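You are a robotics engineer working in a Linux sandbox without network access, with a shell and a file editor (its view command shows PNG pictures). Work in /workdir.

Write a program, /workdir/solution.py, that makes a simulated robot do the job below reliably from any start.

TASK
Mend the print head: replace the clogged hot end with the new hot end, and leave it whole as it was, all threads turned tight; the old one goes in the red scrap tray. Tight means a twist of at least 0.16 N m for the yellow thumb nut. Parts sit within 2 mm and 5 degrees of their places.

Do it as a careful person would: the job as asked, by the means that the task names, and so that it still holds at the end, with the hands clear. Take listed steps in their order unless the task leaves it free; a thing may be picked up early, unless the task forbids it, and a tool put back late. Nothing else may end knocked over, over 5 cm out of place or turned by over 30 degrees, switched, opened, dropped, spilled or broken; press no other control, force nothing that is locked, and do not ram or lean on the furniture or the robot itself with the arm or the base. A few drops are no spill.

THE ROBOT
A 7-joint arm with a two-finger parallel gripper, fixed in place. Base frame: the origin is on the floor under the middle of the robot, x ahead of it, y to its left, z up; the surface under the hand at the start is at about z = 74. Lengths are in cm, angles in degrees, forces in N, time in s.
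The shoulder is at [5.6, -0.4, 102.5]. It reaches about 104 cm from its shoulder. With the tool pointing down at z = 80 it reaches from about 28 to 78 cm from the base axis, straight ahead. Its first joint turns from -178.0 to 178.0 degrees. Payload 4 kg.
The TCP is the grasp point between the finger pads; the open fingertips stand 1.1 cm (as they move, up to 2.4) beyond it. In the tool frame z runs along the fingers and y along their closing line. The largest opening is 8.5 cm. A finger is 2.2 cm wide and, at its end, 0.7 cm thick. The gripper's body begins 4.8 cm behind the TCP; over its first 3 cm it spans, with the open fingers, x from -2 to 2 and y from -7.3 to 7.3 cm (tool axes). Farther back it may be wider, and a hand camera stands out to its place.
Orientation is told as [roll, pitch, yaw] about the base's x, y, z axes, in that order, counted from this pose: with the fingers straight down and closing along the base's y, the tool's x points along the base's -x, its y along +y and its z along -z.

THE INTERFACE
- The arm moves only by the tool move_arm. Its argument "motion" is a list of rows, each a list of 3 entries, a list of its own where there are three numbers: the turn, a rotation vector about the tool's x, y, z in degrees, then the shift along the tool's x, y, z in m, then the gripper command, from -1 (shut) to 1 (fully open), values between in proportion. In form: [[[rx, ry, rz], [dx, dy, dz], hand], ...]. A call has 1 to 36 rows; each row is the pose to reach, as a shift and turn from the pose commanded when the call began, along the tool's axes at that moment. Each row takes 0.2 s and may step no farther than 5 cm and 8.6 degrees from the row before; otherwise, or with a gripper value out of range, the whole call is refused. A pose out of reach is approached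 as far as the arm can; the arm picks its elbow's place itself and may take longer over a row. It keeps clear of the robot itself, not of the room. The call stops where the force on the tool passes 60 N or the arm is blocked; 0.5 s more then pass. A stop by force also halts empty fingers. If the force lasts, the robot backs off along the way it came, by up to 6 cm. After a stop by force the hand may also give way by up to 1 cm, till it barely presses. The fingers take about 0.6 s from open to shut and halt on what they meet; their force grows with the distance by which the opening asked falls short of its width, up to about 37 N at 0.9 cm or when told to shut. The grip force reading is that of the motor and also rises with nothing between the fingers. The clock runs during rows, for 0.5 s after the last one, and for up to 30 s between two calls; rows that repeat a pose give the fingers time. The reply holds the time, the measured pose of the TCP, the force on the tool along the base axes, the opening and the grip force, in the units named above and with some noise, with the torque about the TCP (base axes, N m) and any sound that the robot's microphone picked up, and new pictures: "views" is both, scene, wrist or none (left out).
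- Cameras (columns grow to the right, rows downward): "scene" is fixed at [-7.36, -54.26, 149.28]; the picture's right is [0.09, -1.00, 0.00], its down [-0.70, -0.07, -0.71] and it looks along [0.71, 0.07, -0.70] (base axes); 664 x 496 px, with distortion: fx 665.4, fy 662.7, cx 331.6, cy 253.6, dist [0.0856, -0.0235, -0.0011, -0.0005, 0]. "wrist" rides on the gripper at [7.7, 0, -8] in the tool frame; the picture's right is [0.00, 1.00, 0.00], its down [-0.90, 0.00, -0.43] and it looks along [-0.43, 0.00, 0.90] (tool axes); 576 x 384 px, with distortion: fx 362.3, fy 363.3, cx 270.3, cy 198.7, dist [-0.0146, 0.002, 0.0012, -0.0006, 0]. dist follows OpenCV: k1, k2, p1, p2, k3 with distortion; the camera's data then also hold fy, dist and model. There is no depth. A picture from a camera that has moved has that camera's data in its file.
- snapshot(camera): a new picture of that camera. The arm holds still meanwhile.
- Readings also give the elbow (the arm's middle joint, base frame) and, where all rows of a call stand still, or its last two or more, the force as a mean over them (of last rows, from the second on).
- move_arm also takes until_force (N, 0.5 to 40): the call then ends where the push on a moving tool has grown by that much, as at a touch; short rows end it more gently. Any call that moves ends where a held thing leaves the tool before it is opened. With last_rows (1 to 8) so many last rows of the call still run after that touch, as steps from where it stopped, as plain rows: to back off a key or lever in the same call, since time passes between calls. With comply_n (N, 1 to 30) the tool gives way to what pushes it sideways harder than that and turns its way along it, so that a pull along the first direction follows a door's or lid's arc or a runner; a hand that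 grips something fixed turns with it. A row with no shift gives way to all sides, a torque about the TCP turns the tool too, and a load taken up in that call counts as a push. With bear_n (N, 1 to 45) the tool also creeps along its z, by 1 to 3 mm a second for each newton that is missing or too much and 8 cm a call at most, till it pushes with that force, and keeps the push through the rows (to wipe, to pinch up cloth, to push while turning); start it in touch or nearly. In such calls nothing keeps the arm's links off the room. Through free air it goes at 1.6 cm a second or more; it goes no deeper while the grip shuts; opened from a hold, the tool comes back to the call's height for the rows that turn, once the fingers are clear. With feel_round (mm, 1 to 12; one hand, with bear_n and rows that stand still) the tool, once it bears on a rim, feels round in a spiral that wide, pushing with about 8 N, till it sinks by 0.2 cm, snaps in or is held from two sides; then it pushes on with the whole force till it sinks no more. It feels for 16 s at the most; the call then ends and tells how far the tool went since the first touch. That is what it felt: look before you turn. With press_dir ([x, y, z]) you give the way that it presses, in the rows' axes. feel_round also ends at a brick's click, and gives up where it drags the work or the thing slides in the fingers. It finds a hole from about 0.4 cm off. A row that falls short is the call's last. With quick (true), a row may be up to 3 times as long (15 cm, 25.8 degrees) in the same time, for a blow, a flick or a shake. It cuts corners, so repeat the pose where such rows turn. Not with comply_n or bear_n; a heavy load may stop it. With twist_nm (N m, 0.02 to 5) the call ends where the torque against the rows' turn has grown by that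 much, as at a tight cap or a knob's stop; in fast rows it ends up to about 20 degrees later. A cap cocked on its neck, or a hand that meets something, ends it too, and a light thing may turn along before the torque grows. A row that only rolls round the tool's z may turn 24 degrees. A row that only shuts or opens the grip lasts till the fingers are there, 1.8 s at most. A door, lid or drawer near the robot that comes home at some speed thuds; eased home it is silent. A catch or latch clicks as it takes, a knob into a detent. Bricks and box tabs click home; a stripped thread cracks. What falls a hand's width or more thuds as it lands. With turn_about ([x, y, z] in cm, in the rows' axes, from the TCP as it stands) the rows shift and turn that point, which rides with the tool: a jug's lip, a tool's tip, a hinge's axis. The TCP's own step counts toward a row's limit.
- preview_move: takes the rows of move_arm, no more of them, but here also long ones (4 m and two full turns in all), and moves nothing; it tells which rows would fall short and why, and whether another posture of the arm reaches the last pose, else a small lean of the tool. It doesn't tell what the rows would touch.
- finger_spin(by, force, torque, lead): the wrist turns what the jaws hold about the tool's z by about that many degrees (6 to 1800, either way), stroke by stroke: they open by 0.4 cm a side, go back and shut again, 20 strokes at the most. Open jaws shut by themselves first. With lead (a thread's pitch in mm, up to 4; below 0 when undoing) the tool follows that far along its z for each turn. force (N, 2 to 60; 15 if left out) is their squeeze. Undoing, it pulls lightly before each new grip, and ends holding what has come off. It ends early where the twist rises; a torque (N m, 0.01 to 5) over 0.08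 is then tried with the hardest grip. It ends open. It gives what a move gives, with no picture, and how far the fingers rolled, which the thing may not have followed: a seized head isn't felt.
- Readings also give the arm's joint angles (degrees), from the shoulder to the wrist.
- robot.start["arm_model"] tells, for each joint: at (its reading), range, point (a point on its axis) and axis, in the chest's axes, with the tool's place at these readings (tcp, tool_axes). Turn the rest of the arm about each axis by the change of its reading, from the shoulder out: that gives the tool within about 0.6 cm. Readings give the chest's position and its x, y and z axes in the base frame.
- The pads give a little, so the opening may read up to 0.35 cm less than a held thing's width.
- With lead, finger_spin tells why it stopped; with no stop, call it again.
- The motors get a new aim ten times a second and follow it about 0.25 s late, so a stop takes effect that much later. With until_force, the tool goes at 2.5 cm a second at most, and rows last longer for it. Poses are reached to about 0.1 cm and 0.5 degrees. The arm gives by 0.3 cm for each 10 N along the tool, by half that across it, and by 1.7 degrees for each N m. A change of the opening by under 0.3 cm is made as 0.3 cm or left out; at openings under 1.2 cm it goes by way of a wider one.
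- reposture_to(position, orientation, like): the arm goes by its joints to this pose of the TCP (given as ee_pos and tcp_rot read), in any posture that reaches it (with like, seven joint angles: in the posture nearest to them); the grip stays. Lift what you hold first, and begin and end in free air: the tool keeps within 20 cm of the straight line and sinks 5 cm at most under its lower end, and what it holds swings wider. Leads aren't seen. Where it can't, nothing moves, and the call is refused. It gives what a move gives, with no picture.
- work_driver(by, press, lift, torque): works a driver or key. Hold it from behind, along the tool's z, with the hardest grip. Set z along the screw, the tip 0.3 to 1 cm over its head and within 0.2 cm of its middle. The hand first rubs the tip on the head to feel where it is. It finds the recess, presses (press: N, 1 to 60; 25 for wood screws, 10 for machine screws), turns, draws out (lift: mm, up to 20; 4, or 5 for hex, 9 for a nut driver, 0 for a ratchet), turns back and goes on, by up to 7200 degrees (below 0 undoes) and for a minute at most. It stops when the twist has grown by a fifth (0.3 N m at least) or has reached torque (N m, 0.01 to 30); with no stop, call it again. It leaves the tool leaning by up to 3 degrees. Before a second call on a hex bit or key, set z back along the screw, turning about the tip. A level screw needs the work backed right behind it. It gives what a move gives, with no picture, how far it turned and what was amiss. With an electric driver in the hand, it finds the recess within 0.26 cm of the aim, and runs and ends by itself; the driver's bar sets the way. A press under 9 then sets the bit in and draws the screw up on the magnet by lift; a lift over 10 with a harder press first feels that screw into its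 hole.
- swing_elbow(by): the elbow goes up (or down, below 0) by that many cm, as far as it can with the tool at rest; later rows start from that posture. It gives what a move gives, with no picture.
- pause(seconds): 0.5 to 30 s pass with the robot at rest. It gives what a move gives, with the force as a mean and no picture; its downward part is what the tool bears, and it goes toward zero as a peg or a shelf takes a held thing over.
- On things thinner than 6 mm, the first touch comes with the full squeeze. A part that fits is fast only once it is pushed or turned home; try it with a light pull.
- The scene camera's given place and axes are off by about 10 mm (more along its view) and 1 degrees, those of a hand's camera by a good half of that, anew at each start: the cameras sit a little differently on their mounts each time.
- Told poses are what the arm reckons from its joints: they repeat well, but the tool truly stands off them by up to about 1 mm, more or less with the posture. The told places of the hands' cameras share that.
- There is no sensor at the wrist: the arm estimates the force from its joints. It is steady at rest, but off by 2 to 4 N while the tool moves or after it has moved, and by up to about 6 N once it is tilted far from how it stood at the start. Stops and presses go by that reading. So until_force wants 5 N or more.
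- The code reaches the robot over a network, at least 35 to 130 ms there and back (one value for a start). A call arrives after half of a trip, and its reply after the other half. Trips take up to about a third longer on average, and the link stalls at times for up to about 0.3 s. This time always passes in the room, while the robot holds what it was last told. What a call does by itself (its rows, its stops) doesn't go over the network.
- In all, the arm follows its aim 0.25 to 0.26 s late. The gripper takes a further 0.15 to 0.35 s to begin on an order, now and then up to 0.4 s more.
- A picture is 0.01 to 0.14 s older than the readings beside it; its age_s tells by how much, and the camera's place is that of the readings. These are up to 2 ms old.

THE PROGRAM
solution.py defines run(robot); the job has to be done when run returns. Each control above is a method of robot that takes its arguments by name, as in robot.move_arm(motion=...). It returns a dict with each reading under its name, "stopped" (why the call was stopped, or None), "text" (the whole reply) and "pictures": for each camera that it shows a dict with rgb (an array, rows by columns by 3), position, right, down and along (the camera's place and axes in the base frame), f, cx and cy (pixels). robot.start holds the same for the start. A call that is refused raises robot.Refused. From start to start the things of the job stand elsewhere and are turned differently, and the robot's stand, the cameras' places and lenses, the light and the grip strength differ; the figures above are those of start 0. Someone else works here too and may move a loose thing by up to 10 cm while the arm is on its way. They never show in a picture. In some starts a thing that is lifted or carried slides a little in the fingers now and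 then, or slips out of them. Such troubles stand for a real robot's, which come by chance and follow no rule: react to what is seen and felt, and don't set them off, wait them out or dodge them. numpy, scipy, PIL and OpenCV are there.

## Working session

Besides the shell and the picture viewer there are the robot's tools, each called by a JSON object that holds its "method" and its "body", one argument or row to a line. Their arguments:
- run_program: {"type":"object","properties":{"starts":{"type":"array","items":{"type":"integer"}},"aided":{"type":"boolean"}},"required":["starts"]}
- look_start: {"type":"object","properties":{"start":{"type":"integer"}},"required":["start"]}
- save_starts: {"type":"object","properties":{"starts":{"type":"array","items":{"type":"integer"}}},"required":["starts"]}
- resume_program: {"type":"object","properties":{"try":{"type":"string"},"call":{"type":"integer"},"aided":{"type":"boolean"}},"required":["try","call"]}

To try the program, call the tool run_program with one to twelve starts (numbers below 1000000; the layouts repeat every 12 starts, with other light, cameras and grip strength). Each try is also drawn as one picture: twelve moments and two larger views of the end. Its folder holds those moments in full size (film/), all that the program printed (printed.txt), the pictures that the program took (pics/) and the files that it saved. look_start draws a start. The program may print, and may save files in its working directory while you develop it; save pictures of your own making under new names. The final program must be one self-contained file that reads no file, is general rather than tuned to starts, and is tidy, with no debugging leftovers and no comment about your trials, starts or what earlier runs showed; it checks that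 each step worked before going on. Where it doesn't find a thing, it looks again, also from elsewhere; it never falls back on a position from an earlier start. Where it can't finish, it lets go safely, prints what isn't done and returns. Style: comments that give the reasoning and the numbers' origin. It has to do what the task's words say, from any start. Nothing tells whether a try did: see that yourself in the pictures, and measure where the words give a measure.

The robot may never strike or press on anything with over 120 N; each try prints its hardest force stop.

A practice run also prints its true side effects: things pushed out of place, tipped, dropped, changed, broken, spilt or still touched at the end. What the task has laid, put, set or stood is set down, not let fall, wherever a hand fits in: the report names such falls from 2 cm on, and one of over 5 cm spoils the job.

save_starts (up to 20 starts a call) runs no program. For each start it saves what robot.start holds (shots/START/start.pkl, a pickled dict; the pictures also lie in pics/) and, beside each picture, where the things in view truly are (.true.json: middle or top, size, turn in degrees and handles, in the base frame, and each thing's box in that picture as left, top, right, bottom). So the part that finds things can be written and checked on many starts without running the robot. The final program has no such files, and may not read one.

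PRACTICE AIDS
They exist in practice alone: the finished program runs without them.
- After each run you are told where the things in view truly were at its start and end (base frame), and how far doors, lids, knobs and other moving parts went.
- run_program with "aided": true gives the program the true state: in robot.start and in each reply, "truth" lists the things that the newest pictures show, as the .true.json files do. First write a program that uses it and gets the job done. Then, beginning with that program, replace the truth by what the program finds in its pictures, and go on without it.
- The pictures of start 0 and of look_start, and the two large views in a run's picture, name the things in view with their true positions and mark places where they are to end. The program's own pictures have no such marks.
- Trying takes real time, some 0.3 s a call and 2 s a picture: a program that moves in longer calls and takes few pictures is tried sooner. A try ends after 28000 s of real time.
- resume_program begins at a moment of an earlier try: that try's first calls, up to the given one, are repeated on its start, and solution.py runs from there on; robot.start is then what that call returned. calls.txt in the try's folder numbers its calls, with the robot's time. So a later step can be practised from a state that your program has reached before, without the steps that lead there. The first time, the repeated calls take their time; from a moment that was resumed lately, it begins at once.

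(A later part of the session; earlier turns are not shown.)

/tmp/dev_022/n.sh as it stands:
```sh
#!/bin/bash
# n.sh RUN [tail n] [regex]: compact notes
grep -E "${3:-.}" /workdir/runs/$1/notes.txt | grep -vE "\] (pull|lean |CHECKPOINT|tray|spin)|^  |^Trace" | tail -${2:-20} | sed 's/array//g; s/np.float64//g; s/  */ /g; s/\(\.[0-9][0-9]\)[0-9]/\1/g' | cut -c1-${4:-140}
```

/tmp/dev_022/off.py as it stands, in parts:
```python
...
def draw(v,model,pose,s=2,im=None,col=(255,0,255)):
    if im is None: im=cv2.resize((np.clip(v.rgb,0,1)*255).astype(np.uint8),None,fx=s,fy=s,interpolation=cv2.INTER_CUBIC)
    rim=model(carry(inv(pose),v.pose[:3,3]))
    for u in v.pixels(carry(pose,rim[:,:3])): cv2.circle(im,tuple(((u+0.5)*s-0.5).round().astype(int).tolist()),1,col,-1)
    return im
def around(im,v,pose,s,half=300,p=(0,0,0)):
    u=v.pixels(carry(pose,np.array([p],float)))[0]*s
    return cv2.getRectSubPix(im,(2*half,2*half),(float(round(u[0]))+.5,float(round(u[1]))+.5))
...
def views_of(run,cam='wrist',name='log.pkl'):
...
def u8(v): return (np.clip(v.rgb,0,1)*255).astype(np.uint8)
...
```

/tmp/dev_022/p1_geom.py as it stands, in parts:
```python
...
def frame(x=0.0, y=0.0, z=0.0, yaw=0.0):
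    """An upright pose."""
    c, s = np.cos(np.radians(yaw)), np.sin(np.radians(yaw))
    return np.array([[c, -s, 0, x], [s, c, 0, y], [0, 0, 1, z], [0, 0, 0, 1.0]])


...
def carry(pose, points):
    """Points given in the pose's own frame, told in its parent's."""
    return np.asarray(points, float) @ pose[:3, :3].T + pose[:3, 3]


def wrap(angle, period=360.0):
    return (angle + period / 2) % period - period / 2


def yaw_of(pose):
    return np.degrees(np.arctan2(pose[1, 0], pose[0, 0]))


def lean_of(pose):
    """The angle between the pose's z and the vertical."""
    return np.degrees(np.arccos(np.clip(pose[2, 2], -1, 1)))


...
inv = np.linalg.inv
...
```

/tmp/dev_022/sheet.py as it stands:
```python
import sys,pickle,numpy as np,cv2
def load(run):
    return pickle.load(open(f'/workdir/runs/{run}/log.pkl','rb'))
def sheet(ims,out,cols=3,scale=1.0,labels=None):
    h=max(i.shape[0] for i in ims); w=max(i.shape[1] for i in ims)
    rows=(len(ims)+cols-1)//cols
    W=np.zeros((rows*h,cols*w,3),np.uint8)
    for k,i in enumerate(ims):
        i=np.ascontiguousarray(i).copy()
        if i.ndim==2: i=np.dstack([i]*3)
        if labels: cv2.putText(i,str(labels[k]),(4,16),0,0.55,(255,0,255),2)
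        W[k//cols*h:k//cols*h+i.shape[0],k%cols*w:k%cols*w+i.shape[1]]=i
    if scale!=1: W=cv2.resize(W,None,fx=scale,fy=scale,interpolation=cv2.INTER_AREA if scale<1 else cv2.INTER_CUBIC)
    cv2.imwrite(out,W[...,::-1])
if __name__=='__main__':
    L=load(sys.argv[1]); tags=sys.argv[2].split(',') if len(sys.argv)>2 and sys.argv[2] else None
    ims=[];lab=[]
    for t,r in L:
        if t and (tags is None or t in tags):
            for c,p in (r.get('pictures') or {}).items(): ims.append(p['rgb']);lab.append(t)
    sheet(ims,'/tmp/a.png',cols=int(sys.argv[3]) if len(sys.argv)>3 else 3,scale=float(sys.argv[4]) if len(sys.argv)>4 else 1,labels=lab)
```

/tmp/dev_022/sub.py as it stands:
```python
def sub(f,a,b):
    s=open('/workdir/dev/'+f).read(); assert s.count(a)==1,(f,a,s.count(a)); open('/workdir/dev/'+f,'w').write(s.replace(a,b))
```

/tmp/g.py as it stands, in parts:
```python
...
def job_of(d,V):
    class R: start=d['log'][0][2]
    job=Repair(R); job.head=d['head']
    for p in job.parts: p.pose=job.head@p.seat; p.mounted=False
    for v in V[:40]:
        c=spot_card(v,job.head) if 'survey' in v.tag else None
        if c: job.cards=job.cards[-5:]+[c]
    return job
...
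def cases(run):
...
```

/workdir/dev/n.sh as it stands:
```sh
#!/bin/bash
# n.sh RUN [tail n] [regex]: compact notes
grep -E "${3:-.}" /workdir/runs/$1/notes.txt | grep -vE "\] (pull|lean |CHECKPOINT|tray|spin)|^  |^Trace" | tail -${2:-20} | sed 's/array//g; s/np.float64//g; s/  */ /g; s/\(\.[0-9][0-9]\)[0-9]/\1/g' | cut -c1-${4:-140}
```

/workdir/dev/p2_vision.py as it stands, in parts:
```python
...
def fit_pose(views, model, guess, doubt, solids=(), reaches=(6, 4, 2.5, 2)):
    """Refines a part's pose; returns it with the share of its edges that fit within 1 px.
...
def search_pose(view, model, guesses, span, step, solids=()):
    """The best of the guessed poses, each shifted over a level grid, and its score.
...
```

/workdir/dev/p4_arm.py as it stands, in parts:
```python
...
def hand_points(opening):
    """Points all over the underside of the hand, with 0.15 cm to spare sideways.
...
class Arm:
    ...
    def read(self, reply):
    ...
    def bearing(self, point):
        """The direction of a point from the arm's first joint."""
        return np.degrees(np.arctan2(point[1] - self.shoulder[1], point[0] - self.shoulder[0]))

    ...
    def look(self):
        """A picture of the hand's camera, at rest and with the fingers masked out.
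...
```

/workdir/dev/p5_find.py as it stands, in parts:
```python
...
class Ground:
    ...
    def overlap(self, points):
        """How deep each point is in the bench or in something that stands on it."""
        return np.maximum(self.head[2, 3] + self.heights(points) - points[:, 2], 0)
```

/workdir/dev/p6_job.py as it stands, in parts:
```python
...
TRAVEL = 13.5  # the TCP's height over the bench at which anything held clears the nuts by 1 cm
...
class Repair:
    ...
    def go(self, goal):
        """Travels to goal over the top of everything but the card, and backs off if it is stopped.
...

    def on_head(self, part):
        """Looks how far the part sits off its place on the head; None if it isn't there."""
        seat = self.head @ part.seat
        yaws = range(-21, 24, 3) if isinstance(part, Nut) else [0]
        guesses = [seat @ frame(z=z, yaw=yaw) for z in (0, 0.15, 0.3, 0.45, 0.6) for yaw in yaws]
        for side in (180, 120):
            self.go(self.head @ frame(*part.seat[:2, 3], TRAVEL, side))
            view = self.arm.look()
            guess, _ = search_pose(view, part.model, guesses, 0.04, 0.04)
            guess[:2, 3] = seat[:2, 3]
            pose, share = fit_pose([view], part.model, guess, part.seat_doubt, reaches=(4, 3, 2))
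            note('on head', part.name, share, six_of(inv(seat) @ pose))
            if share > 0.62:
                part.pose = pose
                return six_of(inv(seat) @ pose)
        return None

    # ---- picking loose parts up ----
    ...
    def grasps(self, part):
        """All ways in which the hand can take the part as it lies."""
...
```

```bash
cd /workdir; python3 - <<'E'
import glob,re,numpy as np
from collections import defaultdict
D=defaultdict(list)
for f in sorted(glob.glob('runs/01[5-9]*/notes.txt')+glob.glob('runs/02*/notes.txt')):
    L=open(f).read().split('\n'); last=None
    for l in L:
        m=re.match(r'\[(\d+)\] in (.*?) (-?[\d.]+|None) ',l)
        if m: last=(m.group(2),m.group(3)); continue
        if 'SLIPPED' in l or 'set down' in l: last=None
        m=re.match(r'\[(\d+)\] on head (.*?) ([\d.]+) \[(.*)\]',l)
        if m and last and m.group(2)==last[0] and float(m.group(3))>.62:
            D[m.group(2)].append((f.split('/')[1],float(m.group(3)),np.array(m.group(4).split(),float))); last=None
np.set_printoptions(suppress=True,precision=3,linewidth=150)
for k,v in D.items():
    e=np.array([x[2] for x in v]); n=np.linalg.norm(e[:,:3],axis=1)
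    print(k,len(v),'mean',e.mean(0),'sd',e.std(0),'pct',np.percentile(n,[50,90,100]))
    for x in v:
        if np.linalg.norm(x[2][:3])>.11: print('    ',x[0],x[1],x[2])
E
```

```text
new hot end 48 mean [ 0.058  0.018  0.136  0.    -0.204  0.018] sd [0.032 0.033 0.044 0.    0.298 0.166] pct [0.14  0.219 0.249]
     019_start4 0.942 [ 0.047  0.02   0.192  0.    -0.493 -0.101]
     019_start4 0.962 [ 0.082 -0.041  0.192 -0.    -0.483  0.077]
     019_start4 0.885 [ 0.076  0.001  0.11   0.     0.153 -0.003]
     019_start6 0.962 [0.072 0.039 0.116 0.    0.138 0.035]
     019_start9 0.962 [ 0.023  0.084  0.201  0.    -0.792  0.058]
     019_start9 1.0 [ 0.006  0.014  0.177 -0.    -0.818  0.009]
     020_start0 0.942 [ 0.077 -0.038  0.184  0.    -0.537  0.136]
     020_start0 0.962 [ 0.062  0.009  0.096 -0.     0.036 -0.04 ]
     020_start2 0.942 [ 0.087  0.001  0.106 -0.     0.257  0.204]
     020_start3 0.923 [ 0.028 -0.006  0.11   0.     0.05   0.176]
     020_start7 0.923 [ 0.035  0.035  0.11  -0.    -0.192  0.029]
     021_start2 0.923 [ 0.035  0.071  0.107  0.    -0.144 -0.299]
     021_start4 0.962 [0.099 0.074 0.121 0.    0.125 0.237]
     021_start4 1.0 [0.01  0.044 0.128 0.    0.101 0.172]
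     021_start7 0.942 [ 0.077  0.022  0.105  0.    -0.124 -0.007]
     022_start1 0.942 [ 0.087  0.062  0.091  0.    -0.096 -0.151]
     022_start11 0.942 [ 0.02   0.075  0.103 -0.    -0.172  0.085]
     022_start14 0.942 [ 0.048  0.048  0.092  0.    -0.216 -0.246]
     022_start22 1.0 [0.034 0.031 0.134 0.    0.206 0.13 ]
     022_start3 0.962 [ 0.034  0.06   0.181 -0.    -0.496  0.264]
     022_start3 0.942 [ 0.04   0.007  0.108 -0.     0.    -0.093]
     022_start4 0.981 [ 0.074 -0.009  0.12   0.     0.299  0.039]
     022_start6 0.981 [ 0.042  0.067  0.115 -0.    -0.159 -0.309]
     022_start7 0.942 [ 0.007  0.053  0.19  -0.    -0.727 -0.052]
     022_start8 0.962 [ 0.099 -0.017  0.107  0.    -0.055  0.543]
     022_start9 0.981 [ 0.06   0.067  0.177 -0.    -0.755 -0.234]
     023_start12 0.942 [ 0.113  0.004  0.181 -0.    -0.554  0.167]
     023_start12 1.0 [ 0.082 -0.004  0.179 -0.    -0.607  0.18 ]
     023_start12 1.0 [ 0.077 -0.032  0.199  0.    -0.402 -0.207]
     023_start12 0.981 [ 0.104 -0.011  0.194  0.    -0.338 -0.107]
     023_start12 0.942 [ 0.134 -0.001  0.21  -0.    -0.141 -0.162]
     023_start15 0.962 [ 0.031  0.034  0.111  0.    -0.102 -0.208]
     023_start16 0.962 [ 0.092 -0.008  0.207  0.    -0.337  0.091]
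     023_start16 0.962 [ 0.016 -0.007  0.204  0.    -0.735 -0.061]
     023_start16 0.981 [ 0.101  0.016  0.195  0.    -0.254  0.158]
     023_start16 0.962 [ 0.08  -0.028  0.112  0.     0.053 -0.128]
     023_start20 1.0 [ 0.099 -0.007  0.199  0.    -0.275  0.182]
     023_start20 1.0 [ 0.057  0.028  0.1    0.    -0.044  0.075]
     023_start22 0.962 [ 0.063 -0.028  0.133  0.     0.233 -0.033]
     023_start22 0.981 [ 0.058 -0.02   0.12   0.     0.239  0.049]
     023_start23 0.981 [0.078 0.026 0.107 0.    0.018 0.111]
fan shroud 25 mean [ 0.003  0.01   0.049 -0.05  -0.03  -0.018] sd [0.029 0.028 0.013 0.099 0.081 0.155] pct [0.062 0.085 0.087]
cooling fan 23 mean [ 0.014 -0.006  0.002  0.034 -0.011 -0.006] sd [0.029 0.03  0.022 0.063 0.18  0.138] pct [0.046 0.064 0.069]
fan grille 20 mean [ 0.025  0.01   0.011  0.022 -0.302  0.015] sd [0.029 0.019 0.028 0.048 0.2   0.215] pct [0.053 0.067 0.067]
near thumb nut 24 mean [-0.005  0.003 -0.012  0.     0.     2.768] sd [0.003 0.009 0.025 0.    0.    8.813] pct [0.025 0.033 0.079]
far thumb nut 21 mean [ 0.001  0.004  0.022  0.     0.    -7.637] sd [0.003 0.011 0.027 0.    0.    9.283] pct [0.026 0.043 0.084]
```

```bash
cd /workdir; cat /tmp/g.py; cat dev/show.py; cat dev/track.py; cat dev/calls.py
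```

```text
exec(open('/workdir/dev/off.py').read())
import re
msgs=[]
def note(*a):
    if a[0]!='lean': msgs.append(' '.join(str(np.round(x,2)) if isinstance(x,(float,np.floating,np.ndarray,list)) else str(x) for x in a if x is not None))
def job_of(d,V):
    class R: start=d['log'][0][2]
    job=Repair(R); job.head=d['head']
    for p in job.parts: p.pose=job.head@p.seat; p.mounted=False
    for v in V[:40]:
        c=spot_card(v,job.head) if 'survey' in v.tag else None
        if c: job.cards=job.cards[-5:]+[c]
    return job
def key_of(p): return {'new':'new hot','clo':'clogged'}.get(p.name[:3],p.name.split()[-1] if 'cool' not in p.name else 'cooling')
def truth_of(v,p,near):
    T=[t for t in v.r['truth'] if key_of(p) in t['name'] and 'centre' in t]
    return min(T,key=lambda t:np.linalg.norm(t['centre']-near)) if T else None
def cases(run):
    V,d=views_of(run); job=job_of(d,V)
    for l in open(f'/workdir/runs/{run}/notes.txt'):
        if ' located ' not in l: continue
        n=int(l[1:l.index(']')]); i=[i for i,v in enumerate(V) if v.tag.startswith(f'{n} ')][0]; j=i
        while 'examine' in V[j-1].tag and V[j].pose[2,3]<job.bench+33: j-=1
        part=[p for p in job.parts if p.name in l][0]
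        old=job.head@screw_motion(np.array(l[l.rindex('[')+1:l.rindex(']')].split(),float))
        yield job,V,n,V[j:i+1],part,old,'True' in l
# show.py RUN [filter] [last n] [cols] [scale]: contact sheet of wrist pictures
exec(open('/workdir/dev/off.py').read())
a=sys.argv[1:]+[None]*5
V,d=views_of(a[0]); V=[v for v in V if (a[1] or '') in v.tag]
if a[2]: V=eval('V['+a[2]+']')
sheet([u8(v) for v in V],'/tmp/a.png',int(a[3] or 3),float(a[4] or 1),[v.tag.replace('/look/send:move_arm','')[:50] for v in V])
# track.py RUN [name]: true moves of the things, in the head frame
exec(open('/workdir/dev/off.py').read())
d=pickle.load(open(f'/workdir/runs/{sys.argv[1]}/log.pkl','rb')); last={}
for tag,kw,r in d['log']:
    cnt={}
    if not r.get('pictures'): continue
    for t in r.get('truth') or []:
        if 'centre' not in t or (len(sys.argv)>2 and sys.argv[2] not in t['name']): continue
        p=carry(inv(d['head']),t['centre']); key=t['name']
        seen=last.setdefault(key,[])
        if not any(np.linalg.norm(p-q)<0.35 for q in seen[-3:]):
            seen.append(p); print(tag.split()[0],tag.split('/')[-3:-1],key,np.round(p,1),'yaw',round(wrap(t['yaw']+90-yaw_of(d['head']))),'tilt',t['tilt'])
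exec(open('/workdir/dev/off.py').read())
d=pickle.load(open(f'/workdir/runs/{sys.argv[1]}/log.pkl','rb')); a,b=int(sys.argv[2]),int(sys.argv[3])
for tag,kw,r in d['log'][1:]:
    if a<=int(tag.split()[0])<=b and 'ee_pos' in r:
        s=six_of(inv(d['head'])@hand_of(r)@frame(yaw=180))
        print(tag.replace('/send:move_arm','')[:48].ljust(48),r['t'],np.round(s[:3],2),np.round(s[3:],1),'F',r['wrist_force'],'Tz',r['torque'][2],'w',r['gripper_width'],r['finger_force'],(r['stopped'] or '')[:70])
```

```bash
cd /workdir; cat dev/off.py; cat > /tmp/h1.py <<'E'
exec(open('/tmp/g.py').read())
import glob
np.set_printoptions(suppress=True,precision=3,linewidth=170)
for run in sys.argv[1:]:
    V,d=views_of(run); H=d['head']; L=open(f'/workdir/runs/{run}/notes.txt').read().split('\n')
    for l in L:
        m=re.match(r'\[(\d+)\] on head (new hot end|clogged hot end) ([\d.]+) \[(.*)\]',l)
        if not m or float(m.group(3))<.62: continue
        v=[v for v in V if v.tag.startswith(m.group(1)+' ')][0]
        T=[t for t in v.r.get('truth') or [] if m.group(2)[:5] in t['name'] and 'centre' in t]
        print(run,m.group(1),m.group(2)[:3],np.array(m.group(4).split(),float),[(np.round(carry(inv(H),t['centre']),2),t['tilt'],round(wrap(t['yaw']+90-yaw_of(H)),1)) for t in T])
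E
python3 /tmp/h1.py 023_start12 023_start16 023_start20 019_start4 019_start9 2>&1 | tail -40
```

```text
import sys; sys.path.insert(0,'/workdir/dev')
from sheet import *
import os
np.set_printoptions(suppress=True,linewidth=200,precision=3)
exec(''.join(open('/workdir/dev/'+f).read() for f in sorted(os.listdir('/workdir/dev')) if f[0]=='p' and f[1].isdigit()))
def draw(v,model,pose,s=2,im=None,col=(255,0,255)):
    if im is None: im=cv2.resize((np.clip(v.rgb,0,1)*255).astype(np.uint8),None,fx=s,fy=s,interpolation=cv2.INTER_CUBIC)
    rim=model(carry(inv(pose),v.pose[:3,3]))
    for u in v.pixels(carry(pose,rim[:,:3])): cv2.circle(im,tuple(((u+0.5)*s-0.5).round().astype(int).tolist()),1,col,-1)
    return im
def around(im,v,pose,s,half=300,p=(0,0,0)):
    u=v.pixels(carry(pose,np.array([p],float)))[0]*s
    return cv2.getRectSubPix(im,(2*half,2*half),(float(round(u[0]))+.5,float(round(u[1]))+.5))
def sfm(views,poses,mk,g,doubt,solids=lambda p:(),reaches=(6,4,2,2),gp=3.0):
    """fit geometry g and per-view poses"""
    g=np.array(g,float); n=len(g); poses=list(poses); doubt=np.array(doubt,float)
    for reach in reaches:
        M=[]
        for v,p in zip(views,poses):
            eye=carry(inv(p),v.pose[:3,3]); rim=mk(g)(eye)
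            tagged=lambda e,rim=rim: np.c_[rim,np.arange(len(rim))]
            m=match_edges(v,tagged,p,reach,v.hidden|v.mask_of(solids(p)))
            J=[]
            for k in range(n):
                g2=g.copy(); g2[k]+=1e-5; r2=mk(g2)(eye)
                d=(r2[:,:3]-rim[:,:3])/1e-5 if len(r2)==len(rim) else 0*rim[:,:3]; d[abs(d)>50]=0
                J.append(d[m[0][:,13].astype(int)])
            M.append((m,np.array(J)))
        def f(x):
            out=[]
            for i,(v,p,(m,J)) in enumerate(zip(views,poses,M)):
                rim=m[0].copy(); rim[:,:3]+=np.tensordot(x[:n],J,1)
                out.append(softened(misses(v,(rim,)+m[1:],p@screw_motion(x[n+6*i:n+6*i+6]*doubt)),reach/4))
            return np.concatenate(out+[x[:n]*gp,x[n:]*0.3])
        r=least_squares(f,np.zeros(n+6*len(views)),method='lm',max_nfev=3000); x=r.x
        g=g+x[:n]; poses=[p@screw_motion(x[n+6*i:n+6*i+6]*doubt) for i,p in enumerate(poses)]
    print('g',g,'med',np.median(abs(r.fun)),'n',len(r.fun))
    return g,poses
def hand_of(r):
    T=np.eye(4); T[:3,:3]=Rotation.from_euler('xyz',r['tcp_rot'],degrees=True).as_matrix(); T[:3,3]=r['ee_pos']; return T
def views_of(run,cam='wrist',name='log.pkl'):
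    d=pickle.load(open(f'/workdir/runs/{run}/{name}','rb')); out=[]
    for n,(tag,kw,r) in enumerate(d['log']):
        p=(r.get('pictures') or {}).get(cam)
        if p is None: continue
        if cam=='wrist':
            h=hand_of(r); v=View(p,h@d['mount']); v.hand=h; v.hidden=v.mask_of([carry(h,b) for b in finger_boxes(r['gripper_width'])])
        else: v=View(p)
        v.tag=tag; v.n=n; v.r=r; out.append(v)
    return out,d
def u8(v): return (np.clip(v.rgb,0,1)*255).astype(np.uint8)
def note(*a): print('   ',*[np.round(x,2) if isinstance(x,(float,np.floating,np.ndarray)) else x for x in a])
023_start12 396 clo [ 0.036  0.003  0.089 -0.    -0.028  0.223] [(array([-0.37, -0.02,  3.49]), 0, np.float64(0.2))]
023_start12 598 new [ 0.113  0.004  0.181 -0.    -0.554  0.167] [(array([-0.3 ,  0.05,  3.49]), 7, np.float64(0.2))]
023_start12 604 new [ 0.052  0.01   0.076 -0.    -0.28   0.092] [(array([-0.3 ,  0.05,  3.49]), 7, np.float64(0.2))]
023_start12 668 new [ 0.082 -0.004  0.179 -0.    -0.607  0.18 ] [(array([-0.37, -0.02,  3.49]), 7, np.float64(0.2))]
023_start12 674 new [ 0.097  0.001  0.221 -0.    -0.15   0.181] [(array([-0.37, -0.02,  3.49]), 7, np.float64(0.2))]
023_start12 726 new [ 0.077 -0.032  0.199  0.    -0.402 -0.207] [(array([-0.37, -0.02,  3.49]), 7, np.float64(0.2))]
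023_start12 732 new [ 0.084 -0.006  0.186 -0.    -0.686 -0.096] [(array([-0.37, -0.02,  3.49]), 7, np.float64(0.2))]
023_start12 796 new [ 0.104 -0.011  0.194  0.    -0.338 -0.107] [(array([-0.3 ,  0.05,  3.49]), 7, np.float64(0.2))]
023_start12 803 new [ 0.133 -0.012  0.204 -0.    -0.225 -0.233] [(array([-0.3 ,  0.05,  3.49]), 7, np.float64(0.2))]
023_start12 863 new [ 0.134 -0.001  0.21  -0.    -0.141 -0.162] [(array([-0.3 ,  0.05,  3.49]), 7, np.float64(0.2))]
023_start12 869 new [ 0.101  0.003  0.194 -0.    -0.378 -0.365] [(array([-0.3 ,  0.05,  3.49]), 7, np.float64(0.2))]
023_start16 405 clo [ 0.052 -0.013  0.128  0.    -0.128  0.042] [(array([-0.28, -0.  ,  3.49]), 0, np.float64(-0.0))]
023_start16 617 new [ 0.092 -0.008  0.207  0.    -0.337  0.091] [(array([-0.28, -0.  ,  3.49]), 26, np.float64(-0.0))]
023_start16 623 new [ 0.076 -0.033  0.128 -0.     0.159  0.226] [(array([-0.28, -0.  ,  3.49]), 26, np.float64(-0.0))]
023_start16 693 new [ 0.016 -0.007  0.204  0.    -0.735 -0.061] [(array([-0.28, -0.  ,  3.49]), 23, np.float64(-0.0))]
023_start16 699 new [ 0.018 -0.017  0.2    0.    -0.629 -0.017] [(array([-0.28, -0.  ,  3.49]), 23, np.float64(-0.0))]
023_start16 769 new [ 0.101  0.016  0.195  0.    -0.254  0.158] [(array([-0.28, -0.  ,  3.49]), 23, np.float64(-0.0))]
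023_start16 775 new [ 0.085  0.01   0.125 -0.     0.146  0.013] [(array([-0.28, -0.  ,  3.49]), 23, np.float64(-0.0))]
023_start16 830 new [ 0.08  -0.028  0.112  0.     0.053 -0.128] [(array([-0.28, -0.1 ,  3.49]), 23, np.float64(-0.0))]
023_start20 380 clo [ 0.043 -0.013  0.001  0.     0.103 -0.021] [(array([-0.24,  0.1 ,  3.52]), 0, np.float64(-0.0))]
023_start20 539 new [ 0.099 -0.007  0.199  0.    -0.275  0.182] [(array([-0.24,  0.1 ,  3.52]), 7, np.float64(-0.0))]
023_start20 545 new [ 0.073  0.042  0.184  0.    -0.638  0.381] [(array([-0.24,  0.1 ,  3.52]), 7, np.float64(-0.0))]
023_start20 613 new [ 0.057  0.028  0.1    0.    -0.044  0.075] [(array([-0.24,  0.1 ,  3.52]), 7, np.float64(-0.0))]
019_start4 292 clo [ 0.033 -0.01   0.429  0.     0.166  0.075] [(array([-0.24,  0.09,  3.54]), 0, np.float64(0.1))]
019_start4 360 new [ 0.047  0.02   0.192  0.    -0.493 -0.101] [(array([-0.24,  0.09,  3.54]), 128, np.float64(-179.9))]
019_start4 367 new [ 0.001  0.048  0.113 -0.    -0.099 -0.108] [(array([-0.24,  0.09,  3.54]), 128, np.float64(-179.9))]
019_start4 432 new [ 0.082 -0.041  0.192 -0.    -0.483  0.077] [(array([-0.24, -0.01,  3.54]), 128, np.float64(-179.9))]
019_start4 438 new [ 0.038 -0.027  0.114  0.     0.133  0.108] [(array([-0.24, -0.01,  3.54]), 128, np.float64(-179.9))]
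019_start4 494 new [ 0.076  0.001  0.11   0.     0.153 -0.003] [(array([-0.24,  0.09,  3.54]), 128, np.float64(-179.9))]
019_start9 278 clo [-0.047 -0.011  0.336  0.    -1.096 -0.047] [(array([-0.27,  0.  ,  3.5 ]), 0, np.float64(0.1))]
019_start9 351 new [ 0.023  0.084  0.201  0.    -0.792  0.058] [(array([-0.27,  0.1 ,  3.5 ]), 67, np.float64(0.1))]
019_start9 357 new [ 0.043  0.047  0.191 -0.    -0.573  0.098] [(array([-0.27,  0.1 ,  3.5 ]), 67, np.float64(0.1))]
019_start9 421 new [ 0.006  0.014  0.177 -0.    -0.818  0.009] [(array([-0.27,  0.  ,  3.5 ]), 67, np.float64(0.1))]
019_start9 427 new [ 0.013 -0.007  0.111 -0.    -0.121 -0.11 ] [(array([-0.27,  0.  ,  3.5 ]), 67, np.float64(0.1))]
019_start9 489 new [ 0.014  0.019  0.086 -0.    -0.28   0.203] [(array([-0.27,  0.  ,  3.5 ]), 67, np.float64(0.1))]
```

```bash
cd /workdir; cat > /tmp/h2.py <<'E'
exec(open('/tmp/g.py').read())
ims=[]
for run,n,name in [('023_start12',598,'new'),('023_start16',693,'new'),('019_start4',292,'old')]:
    V,d=views_of(run); job=job_of(d,V); p=getattr(job,name)
    v=[v for v in V if v.tag.startswith(f'{n} ')][0]
    seat=job.head@p.seat
    im=draw(v,p.model,seat,s=4)
    ims.append(around(im,v,seat,4,330))
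sheet(ims,'/tmp/a.png',3,1)
E
python3 /tmp/h2.py
```

```text
(no output)
```

View /tmp/a.png

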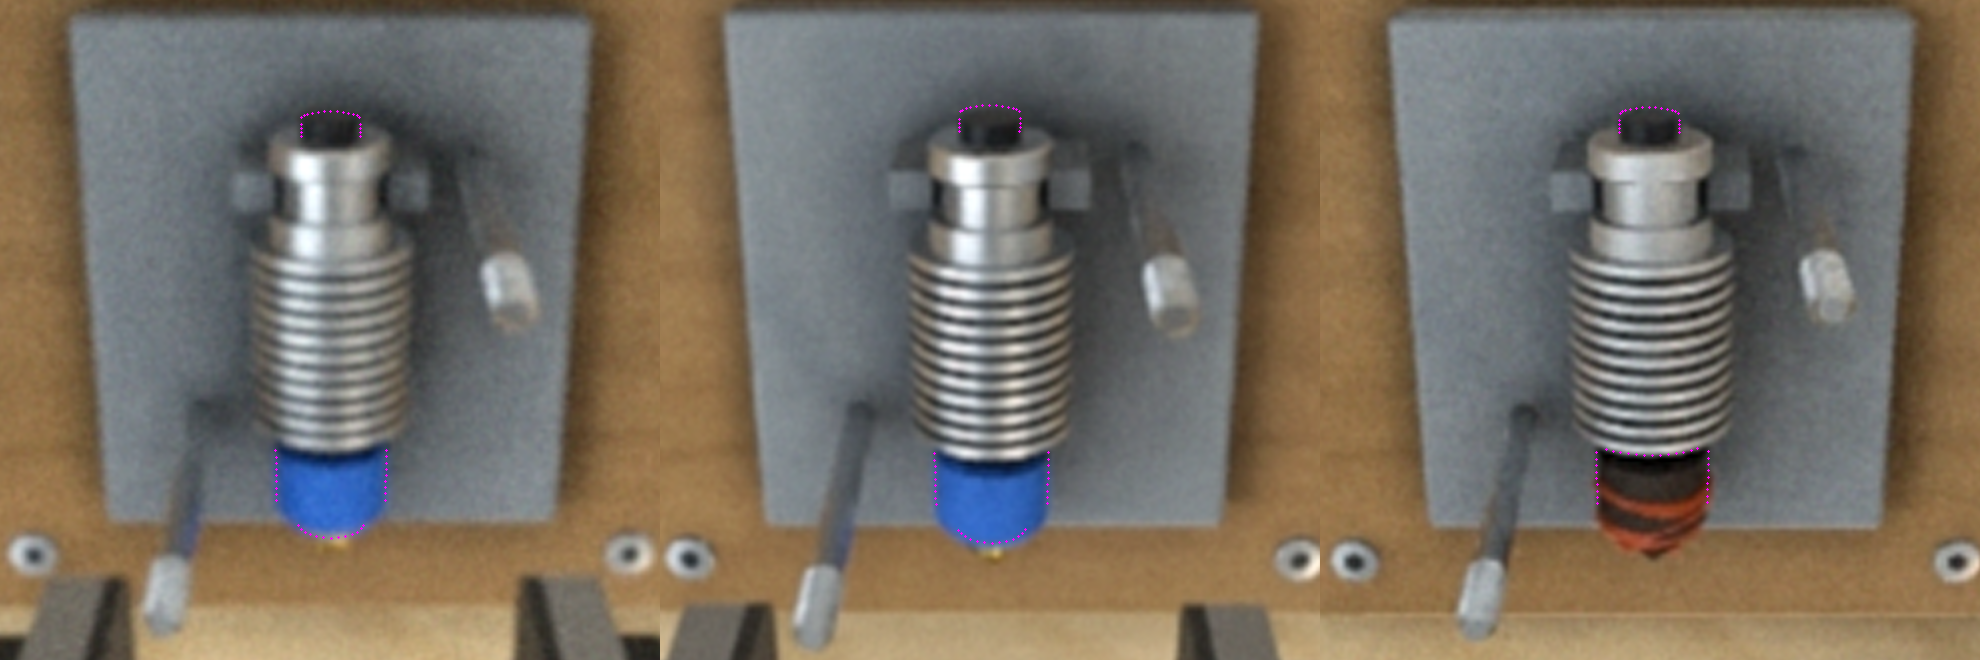

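```bash
cd /workdir; cat dev/sub.py; python3 - <<'E'
import sys; sys.path.insert(0,'dev')
from sub import sub
sub('dev/p6_job.py','''    def on_head(self, part):
        """Looks how far the part sits off its place on the head; None if it isn't there."""
        seat = self.head @ part.seat
        yaws = range(-21, 24, 3) if isinstance(part, Nut) else [0]
        guesses = [seat @ frame(z=z, yaw=yaw) for z in (0, 0.15, 0.3, 0.45, 0.6) for yaw in yaws]
        for side in (180, 120):
            self.go(self.head @ frame(*part.seat[:2, 3], TRAVEL, side))
            view = self.arm.look()
            guess, _ = search_pose(view, part.model, guesses, 0.04, 0.04)
            guess[:2, 3] = seat[:2, 3]
            pose, share = fit_pose([view], part.model, guess, part.seat_doubt, reaches=(4, 3, 2))
''','''    def on_head(self, part):
        """Looks how far the part sits off its place on the head; None if it isn't there.

        A hot end has too few edges for its size to tell its height, so it is seen from two sides.
        """
        seat = self.head @ part.seat
        yaws = range(-21, 24, 3) if isinstance(part, Nut) else [0]
        guesses = [seat @ frame(z=z, yaw=yaw) for z in (0, 0.15, 0.3, 0.45, 0.6) for yaw in yaws]
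        for sides in ((120, 240), (260, 100)) if isinstance(part, HotEnd) else ((180,), (120,)):
            views = []
            for side in sides:
                self.go(self.head @ frame(*part.seat[:2, 3], TRAVEL, side))
                views.append(self.arm.look())
            guess, _ = search_pose(views[0], part.model, guesses, 0.04, 0.04)
            guess[:2, 3] = seat[:2, 3]
            pose, share = fit_pose(views, part.model, guess, part.seat_doubt, reaches=(4, 3, 2))
''')
E
for r in 13 14 19 21; do echo == $r; dev/n.sh 023_start$r 14 . 150; done
```

```text
def sub(f,a,b):
    s=open('/workdir/dev/'+f).read(); assert s.count(a)==1,(f,a,s.count(a)); open('/workdir/dev/'+f,'w').write(s.replace(a,b))
== 13
[980] flat near thumb nut 0.90 0.04 0.3
[980] located near thumb nut True [-15.36 0.04 0. 0. 0. -24.63] 0.0
[980] grasp near thumb nut ((0.02), ([-0., -0., 0., 0., 0., -0.]), 3.59, 0, -7) 80
[984] last look 0.94 [-0.01 -0.00 0. 0. 0. 0.05]
[994] down None [-0.04 0.00 0.01 -0.2 0.1 -0.10]
[1003] INJECTED near thumb nut ['travel', 'travel', 'go', 'lower_in']
[1003] SLIPPED near thumb nut [-4.24 1.72 13.47]
[1008] on head near thumb nut 0.04 [-0.00 0.00 0.40 0. 0. 15.77]
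[1010] on head near thumb nut 0.01 [-0.00 0.00 0.68 0. 0. -8.67]
[1022] flat near thumb nut 0.46 0.04 0.5
[1022] hull near thumb nut [0.20 0.41 0.83] [9.03 9.03 9.05]
[1022] located near thumb nut False [ -9.13 -6.35 1.18 23.64 -87.72 23.64] 90.0
[1022] FAILED Traceback (most recent call last):
<run_path>.Trouble: the hand has no room to take the near thumb nut
== 14
[144] on head far thumb nut 0.94 [ 0. 0.01 0.01 0. 0. -22.24]
[157] down None [ 0.01 -0.00 -0.04 0.1 -0. -0.08]
[220] INJECTED far thumb nut ['lift_off', 'take_off', 'run', '<module>']
[220] SLIPPED far thumb nut [ 1.97 -2.03 10.70]
[227] spot far thumb nut (-12, -6) 0 0.0 -0.0
[229] on head far thumb nut 0.94 [-0.00 0.01 0.48 0. 0. 21.67]
[234] down None [ 0. 0.01 0.01 -0.1 -0.1 0.19]
[240] SOUND heard: thud, thud, thud, thud
[243] SLIPPED far thumb nut [ 1.96 -2.01 10.06]
[250] spot far thumb nut (-12, -6) 0 0.0 -0.0
[252] on head far thumb nut 0.05 [ 0. -0.00 0.12 0. 0. -14.99]
[254] on head far thumb nut 0.16 [ 0.00 0.00 0.04 0. 0. -3.44]
[300] FAILED Traceback (most recent call last):
<run_path>.Trouble: the far thumb nut wasn't found
== 19
[343] spot fan shroud (-12, 14) 0 0.0 0.0
[347] on head fan shroud 0.90 [ 0.07 -0.00 0.06 -0.01 0.14 0.35]
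[352] down None [-0.03 -0.02 0.02 -0.3 0. -0.08 ]
[366] set down fan shroud -0.03
[368] take off the fan shroud
[377] on head clogged hot end 0.98 [ 0.03 -0.00 0.02 -0. 0.10 -0.03]
[386] down None [ 0.05 0.09 -0.02 -0. 0.2 0.02 ]
[395] SOUND heard: thud
[396] INJECTED clogged hot end ['travel', 'travel', 'go', 'set_down']
[396] SLIPPED clogged hot end [ 0.43 3.65 13.51]
[404] on head clogged hot end 0.21 [-0.01 0.00 0.30 0. -0.00 -0.02]
[406] on head clogged hot end 0.12 [ 0.05 0.06 0.47 0. 0.01 -0.54]
[533] FAILED Traceback (most recent call last):
<run_path>.Trouble: the clogged hot end wasn't found
== 21
[679] leaning 0.34
[709] lay the clogged hot end in the scrap tray
[721] flat new hot end 0.87 -0.01 0.2
[721] leaning 0.76
[721] located new hot end True [ -1.56 -34.82 1.1 -0. -0. -143.36 ] 0.0
[721] grasp new hot end ((0.28), ([ 0., 0., -0., 0., 0., 0.]), 3.5, 0, -114) 422
[725] last look 0.92 [ 0.01 -0.00 0. 0. 0. 0.05]
[727] down None [-0.06 0.01 0.02 0.00 -0.2 0.32]
[738] INJECTED new hot end ['travel', 'travel', 'go', 'lower_in']
[738] SLIPPED new hot end [-0.25 -6.09 13.57]
[740] on head new hot end 0.25 [-0.00 0.04 0.00 0. 0.08 0.31]
[742] on head new hot end 0.17 [-0.02 -0.03 0.22 0. -0.28 0.46]
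[805] FAILED Traceback (most recent call last):
<run_path>.Trouble: the new hot end wasn't foundTraceback (most recent call last):
  File "<stdin>", line 3, in <module>
  File "/workdir/dev/sub.py", line 2, in sub
    s=open('/workdir/dev/'+f).read(); assert s.count(a)==1,(f,a,s.count(a)); open('/workdir/dev/'+f,'w').write(s.replace(a,b))
      ~~~~^^^^^^^^^^^^^^^^^^^
FileNotFoundError: [Errno 2] No such file or directory: '/workdir/dev/dev/p6_job.py'
```

```bash
cd /workdir; python3 - <<'E'
import sys; sys.path.insert(0,'dev')
from sub import sub
sub('p6_job.py','''        """Looks how far the part sits off its place on the head; None if it isn't there."""
''','''        """Looks how far the part sits off its place on the head; None if it isn't there.

        A hot end has too few edges for its size to tell its height, so it is seen from two sides.
        """
''')
sub('p6_job.py','''        for side in (180, 120):
            self.go(self.head @ frame(*part.seat[:2, 3], TRAVEL, side))
            view = self.arm.look()
            guess, _ = search_pose(view, part.model, guesses, 0.04, 0.04)
            guess[:2, 3] = seat[:2, 3]
            pose, share = fit_pose([view], part.model, guess, part.seat_doubt, reaches=(4, 3, 2))
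''','''        for sides in ((120, 240), (260, 100)) if isinstance(part, HotEnd) else ((180,), (120,)):
            views = []
            for side in sides:
                self.go(self.head @ frame(*part.seat[:2, 3], TRAVEL, side))
                views.append(self.arm.look())
            guess, _ = search_pose(views[0], part.model, guesses, 0.04, 0.04)
            guess[:2, 3] = seat[:2, 3]
            pose, share = fit_pose(views, part.model, guess, part.seat_doubt, reaches=(4, 3, 2))
''')
E
python3 dev/track.py 023_start14 nut | tail -5; python3 dev/track.py 023_start21 'new hot' | tail -4; python3 dev/track.py 023_start19 clogged | tail -3
cat > /tmp/h3.py <<'E'
exec(open('/tmp/g.py').read())
ims=[];tags=[]
for run,cam,idx in [('023_start13','wrist',-4),('023_start14','scene',-1),('023_start21','scene',-1),('023_start19','wrist',-1),('023_start14','wrist',-1),('023_start21','wrist',-1)]:
    V,d=views_of(run,cam); v=V[idx]; ims.append(cv2.resize(u8(v),(664,470))); tags.append(run+' '+v.tag[:20])
sheet(ims,'/tmp/a.png',3,1,tags)
E
python3 /tmp/h3.py
```

```text
start [] yellow thumb nut [ 2.  -2.   7.6] yaw 0 tilt 0
103 ['survey', 'look'] yellow thumb nut [-2.   2.   8.1] yaw -90 tilt 0
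142 ['survey', 'look'] yellow thumb nut [-12.   -0.1   0.7] yaw 157 tilt 0
227 ['survey', 'look'] yellow thumb nut [ 2.  -2.   8.1] yaw -91 tilt 0
250 ['survey', 'look'] yellow thumb nut [  24.5 -107.     1. ] yaw 104 tilt 0
start [] new hot end [ -1.4 -34.7   1.1] yaw -143 tilt 67
740 ['on_head', 'look'] new hot end [-29.  -54.    1.1] yaw -31 tilt 88
742 ['on_head', 'look'] new hot end [-31.  -57.1   1.1] yaw 149 tilt 103
start [] clogged hot end [-0.3  0.   3.5] yaw 0 tilt 0
400 ['survey', 'look'] clogged hot end [-9.1 17.   1.1] yaw 57 tilt 74
```

View /tmp/a.png

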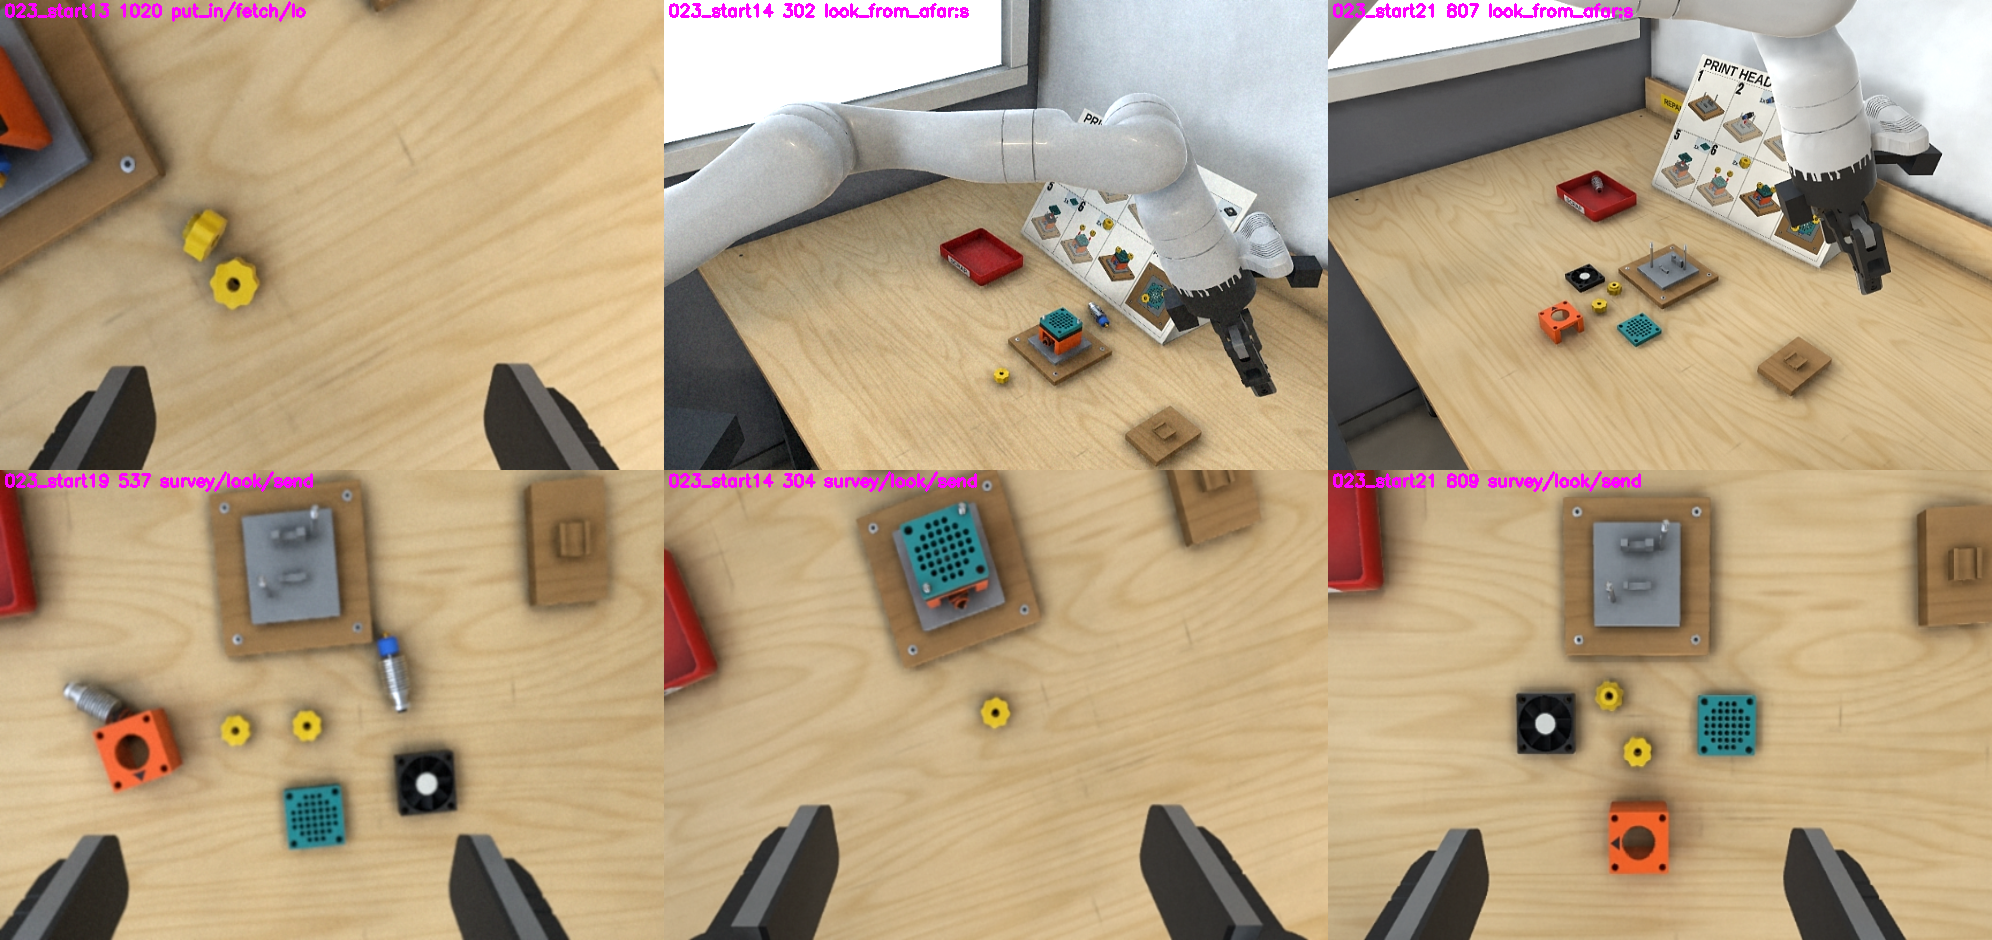

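```bash
cd /workdir; python3 dev/calls.py 023_start14 229 244 | cut -c1-220; cat > /tmp/h4.py <<'E'
exec(open('/tmp/g.py').read())
V,d=views_of('023_start13'); job=job_of(d,V)
for jb,V,n,views,part,old,flat in cases('023_start13'):
    if n==1022: break
part.pose=old
for p in jb.layers+[jb.new]: p.mounted=True
G=list(jb.grasps(part)); print(len(G), jb.arm.bearing(old[:3,3]), yaw_of(jb.head), old[:3,3])
ground=jb.ground(views,[carry(part.pose,part.hull)])
for g in G:
    o=ground.overlap(carry(g.hand,hand_points(g.opening))); print(round(lean_of(g.hand)),g.opening,np.round(o.max(),1),np.round(o.sum(),1), np.round(hand_points(g.opening)[o.argmax()],1))
E
python3 /tmp/h4.py | tail -30
```

```text
229 take_off/lift_off/on_head/look               417.0 [ 1.98 -1.95 13.49] [-0.  -0.1 -0. ] F [-0.6, -0.1, 1.0] Tz 0.05 w 8.51 0.0 
230 take_off/lift_off/grip                       418.7 [ 1.98 -1.95 13.52] [-0.  -0.1 -0. ] F [-0.6, 0.0, 1.0] Tz 0.04 w 3.56 0.1 
231 take_off/lift_off/go/travel/travel/dropping/ 423.4 [ 2.04 -1.95 13.48] [   1.6   -0.7 -158.2] F [0.1, -1.1, 1.3] Tz -0.09 w 3.56 0.1 
232 take_off/lift_off/go/travel/travel/glide/dro 424.2 [ 2.07 -2.   12.44] [   0.3   -0.2 -158.1] F [0.4, -0.3, 1.1] Tz -0.2 w 3.56 0.0 
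233 take_off/lift_off/close_round/settle/glide/d 425.0 [ 2.03 -2.01 12.21] [   0.2   -0.2 -158.1] F [0.8, -0.5, 0.9] Tz -0.11 w 3.56 0.0 
234 take_off/lift_off/close_round/lower_until_to 426.8 [ 2.   -1.99 10.02] [   0.2   -0.1 -158.1] F [-0.5, -1.0, 2.9] Tz -0.09 w 3.56 0.1 
235 take_off/lift_off/close_round/settle/glide/d 427.6 [ 1.99 -2.   10.02] [   0.2   -0.2 -158.1] F [-0.3, -1.0, 2.3] Tz -0.24 w 3.56 0.2 
236 take_off/lift_off/close_round/grip           428.9 [ 1.99 -2.    9.95] [  -0.2    0.1 -158.5] F [-1.1, -1.3, 0.9] Tz -0.3 w 2.24 36.2 
237 take_off/lift_off/unscrew/roll               434.2 [ 2.04 -2.02 10.11] [ -0.2  -0.  111.6] F [-0.7, -1.5, 3.0] Tz -0.12 w 2.24 37.1 
238 take_off/lift_off/unscrew/comes_along/droppi 434.9 [ 2.   -1.93 10.23] [ -0.   -0.3 111.5] F [0.3, -0.3, 0.3] Tz -0.12 w 2.24 36.8 
239 take_off/lift_off/unscrew/comes_along/droppi 435.7 [ 2.03 -2.04 10.1 ] [ -0.1  -0.2 111.5] F [1.0, 0.0, 2.4] Tz -0.05 w 2.24 36.5 
240 take_off/lift_off/unscrew/take_stroke/let_go 436.9 [ 2.02 -2.05 10.09] [ -0.   -0.3 111.5] F [0.7, 0.5, 1.6] Tz -0.05 w 3.52 0.1 
241 take_off/lift_off/unscrew/take_stroke/roll   442.0 [ 1.98 -1.95 10.09] [  -0.     0.1 -158.6] F [0.3, -1.1, 0.7] Tz 0.1 w 3.52 0.1 
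242 take_off/lift_off/unscrew/take_stroke/glide/ 442.8 [ 1.96 -2.01 10.08] [  -0.     0.1 -158.4] F [0.2, -1.1, 0.7] Tz 0.15 w 3.52 0.0 
243 take_off/lift_off/unscrew/take_stroke/grip   444.0 [ 1.96 -2.01 10.07] [  -0.     0.1 -158.4] F [0.2, -1.1, 0.7] Tz 0.13 w 1.85 0.1 
244 take_off/free_spot/survey/go/straighten/trav 445.2 [ 1.97 -2.02 17.42] [   3.5   -1.9 -158.4] F [1.6, -1.2, -1.6] Tz 0.08 w 1.85 0.0 
12 -21.657071656741113 -0.21261432339184208 [ 59.818 -21.34   75.174]
50 3.59 0.0 0.0 [-1.3  1.6 -2.3]
50 2.99 0.0 0.0 [-1.3  1.3 -2.3]
0 3.59 0.0 0.0 [-1.3  1.6 -2.3]
0 2.99 0.0 0.0 [-1.3  1.3 -2.3]
45 3.59 0.8 17.1 [ 1.3 -2.7 -2.3]
45 2.99 0.6 10.7 [ 1.3 -2.4 -2.3]
40 3.59 0.0 0.0 [-1.3  1.6 -2.3]
40 2.99 0.0 0.0 [-1.3  1.3 -2.3]
0 3.59 0.0 0.0 [-1.3  1.6 -2.3]
0 2.99 0.0 0.0 [-1.3  1.3 -2.3]
45 3.59 0.8 17.1 [-1.3  2.7 -2.3]
45 2.99 0.6 10.7 [-1.3  2.4 -2.3]
```

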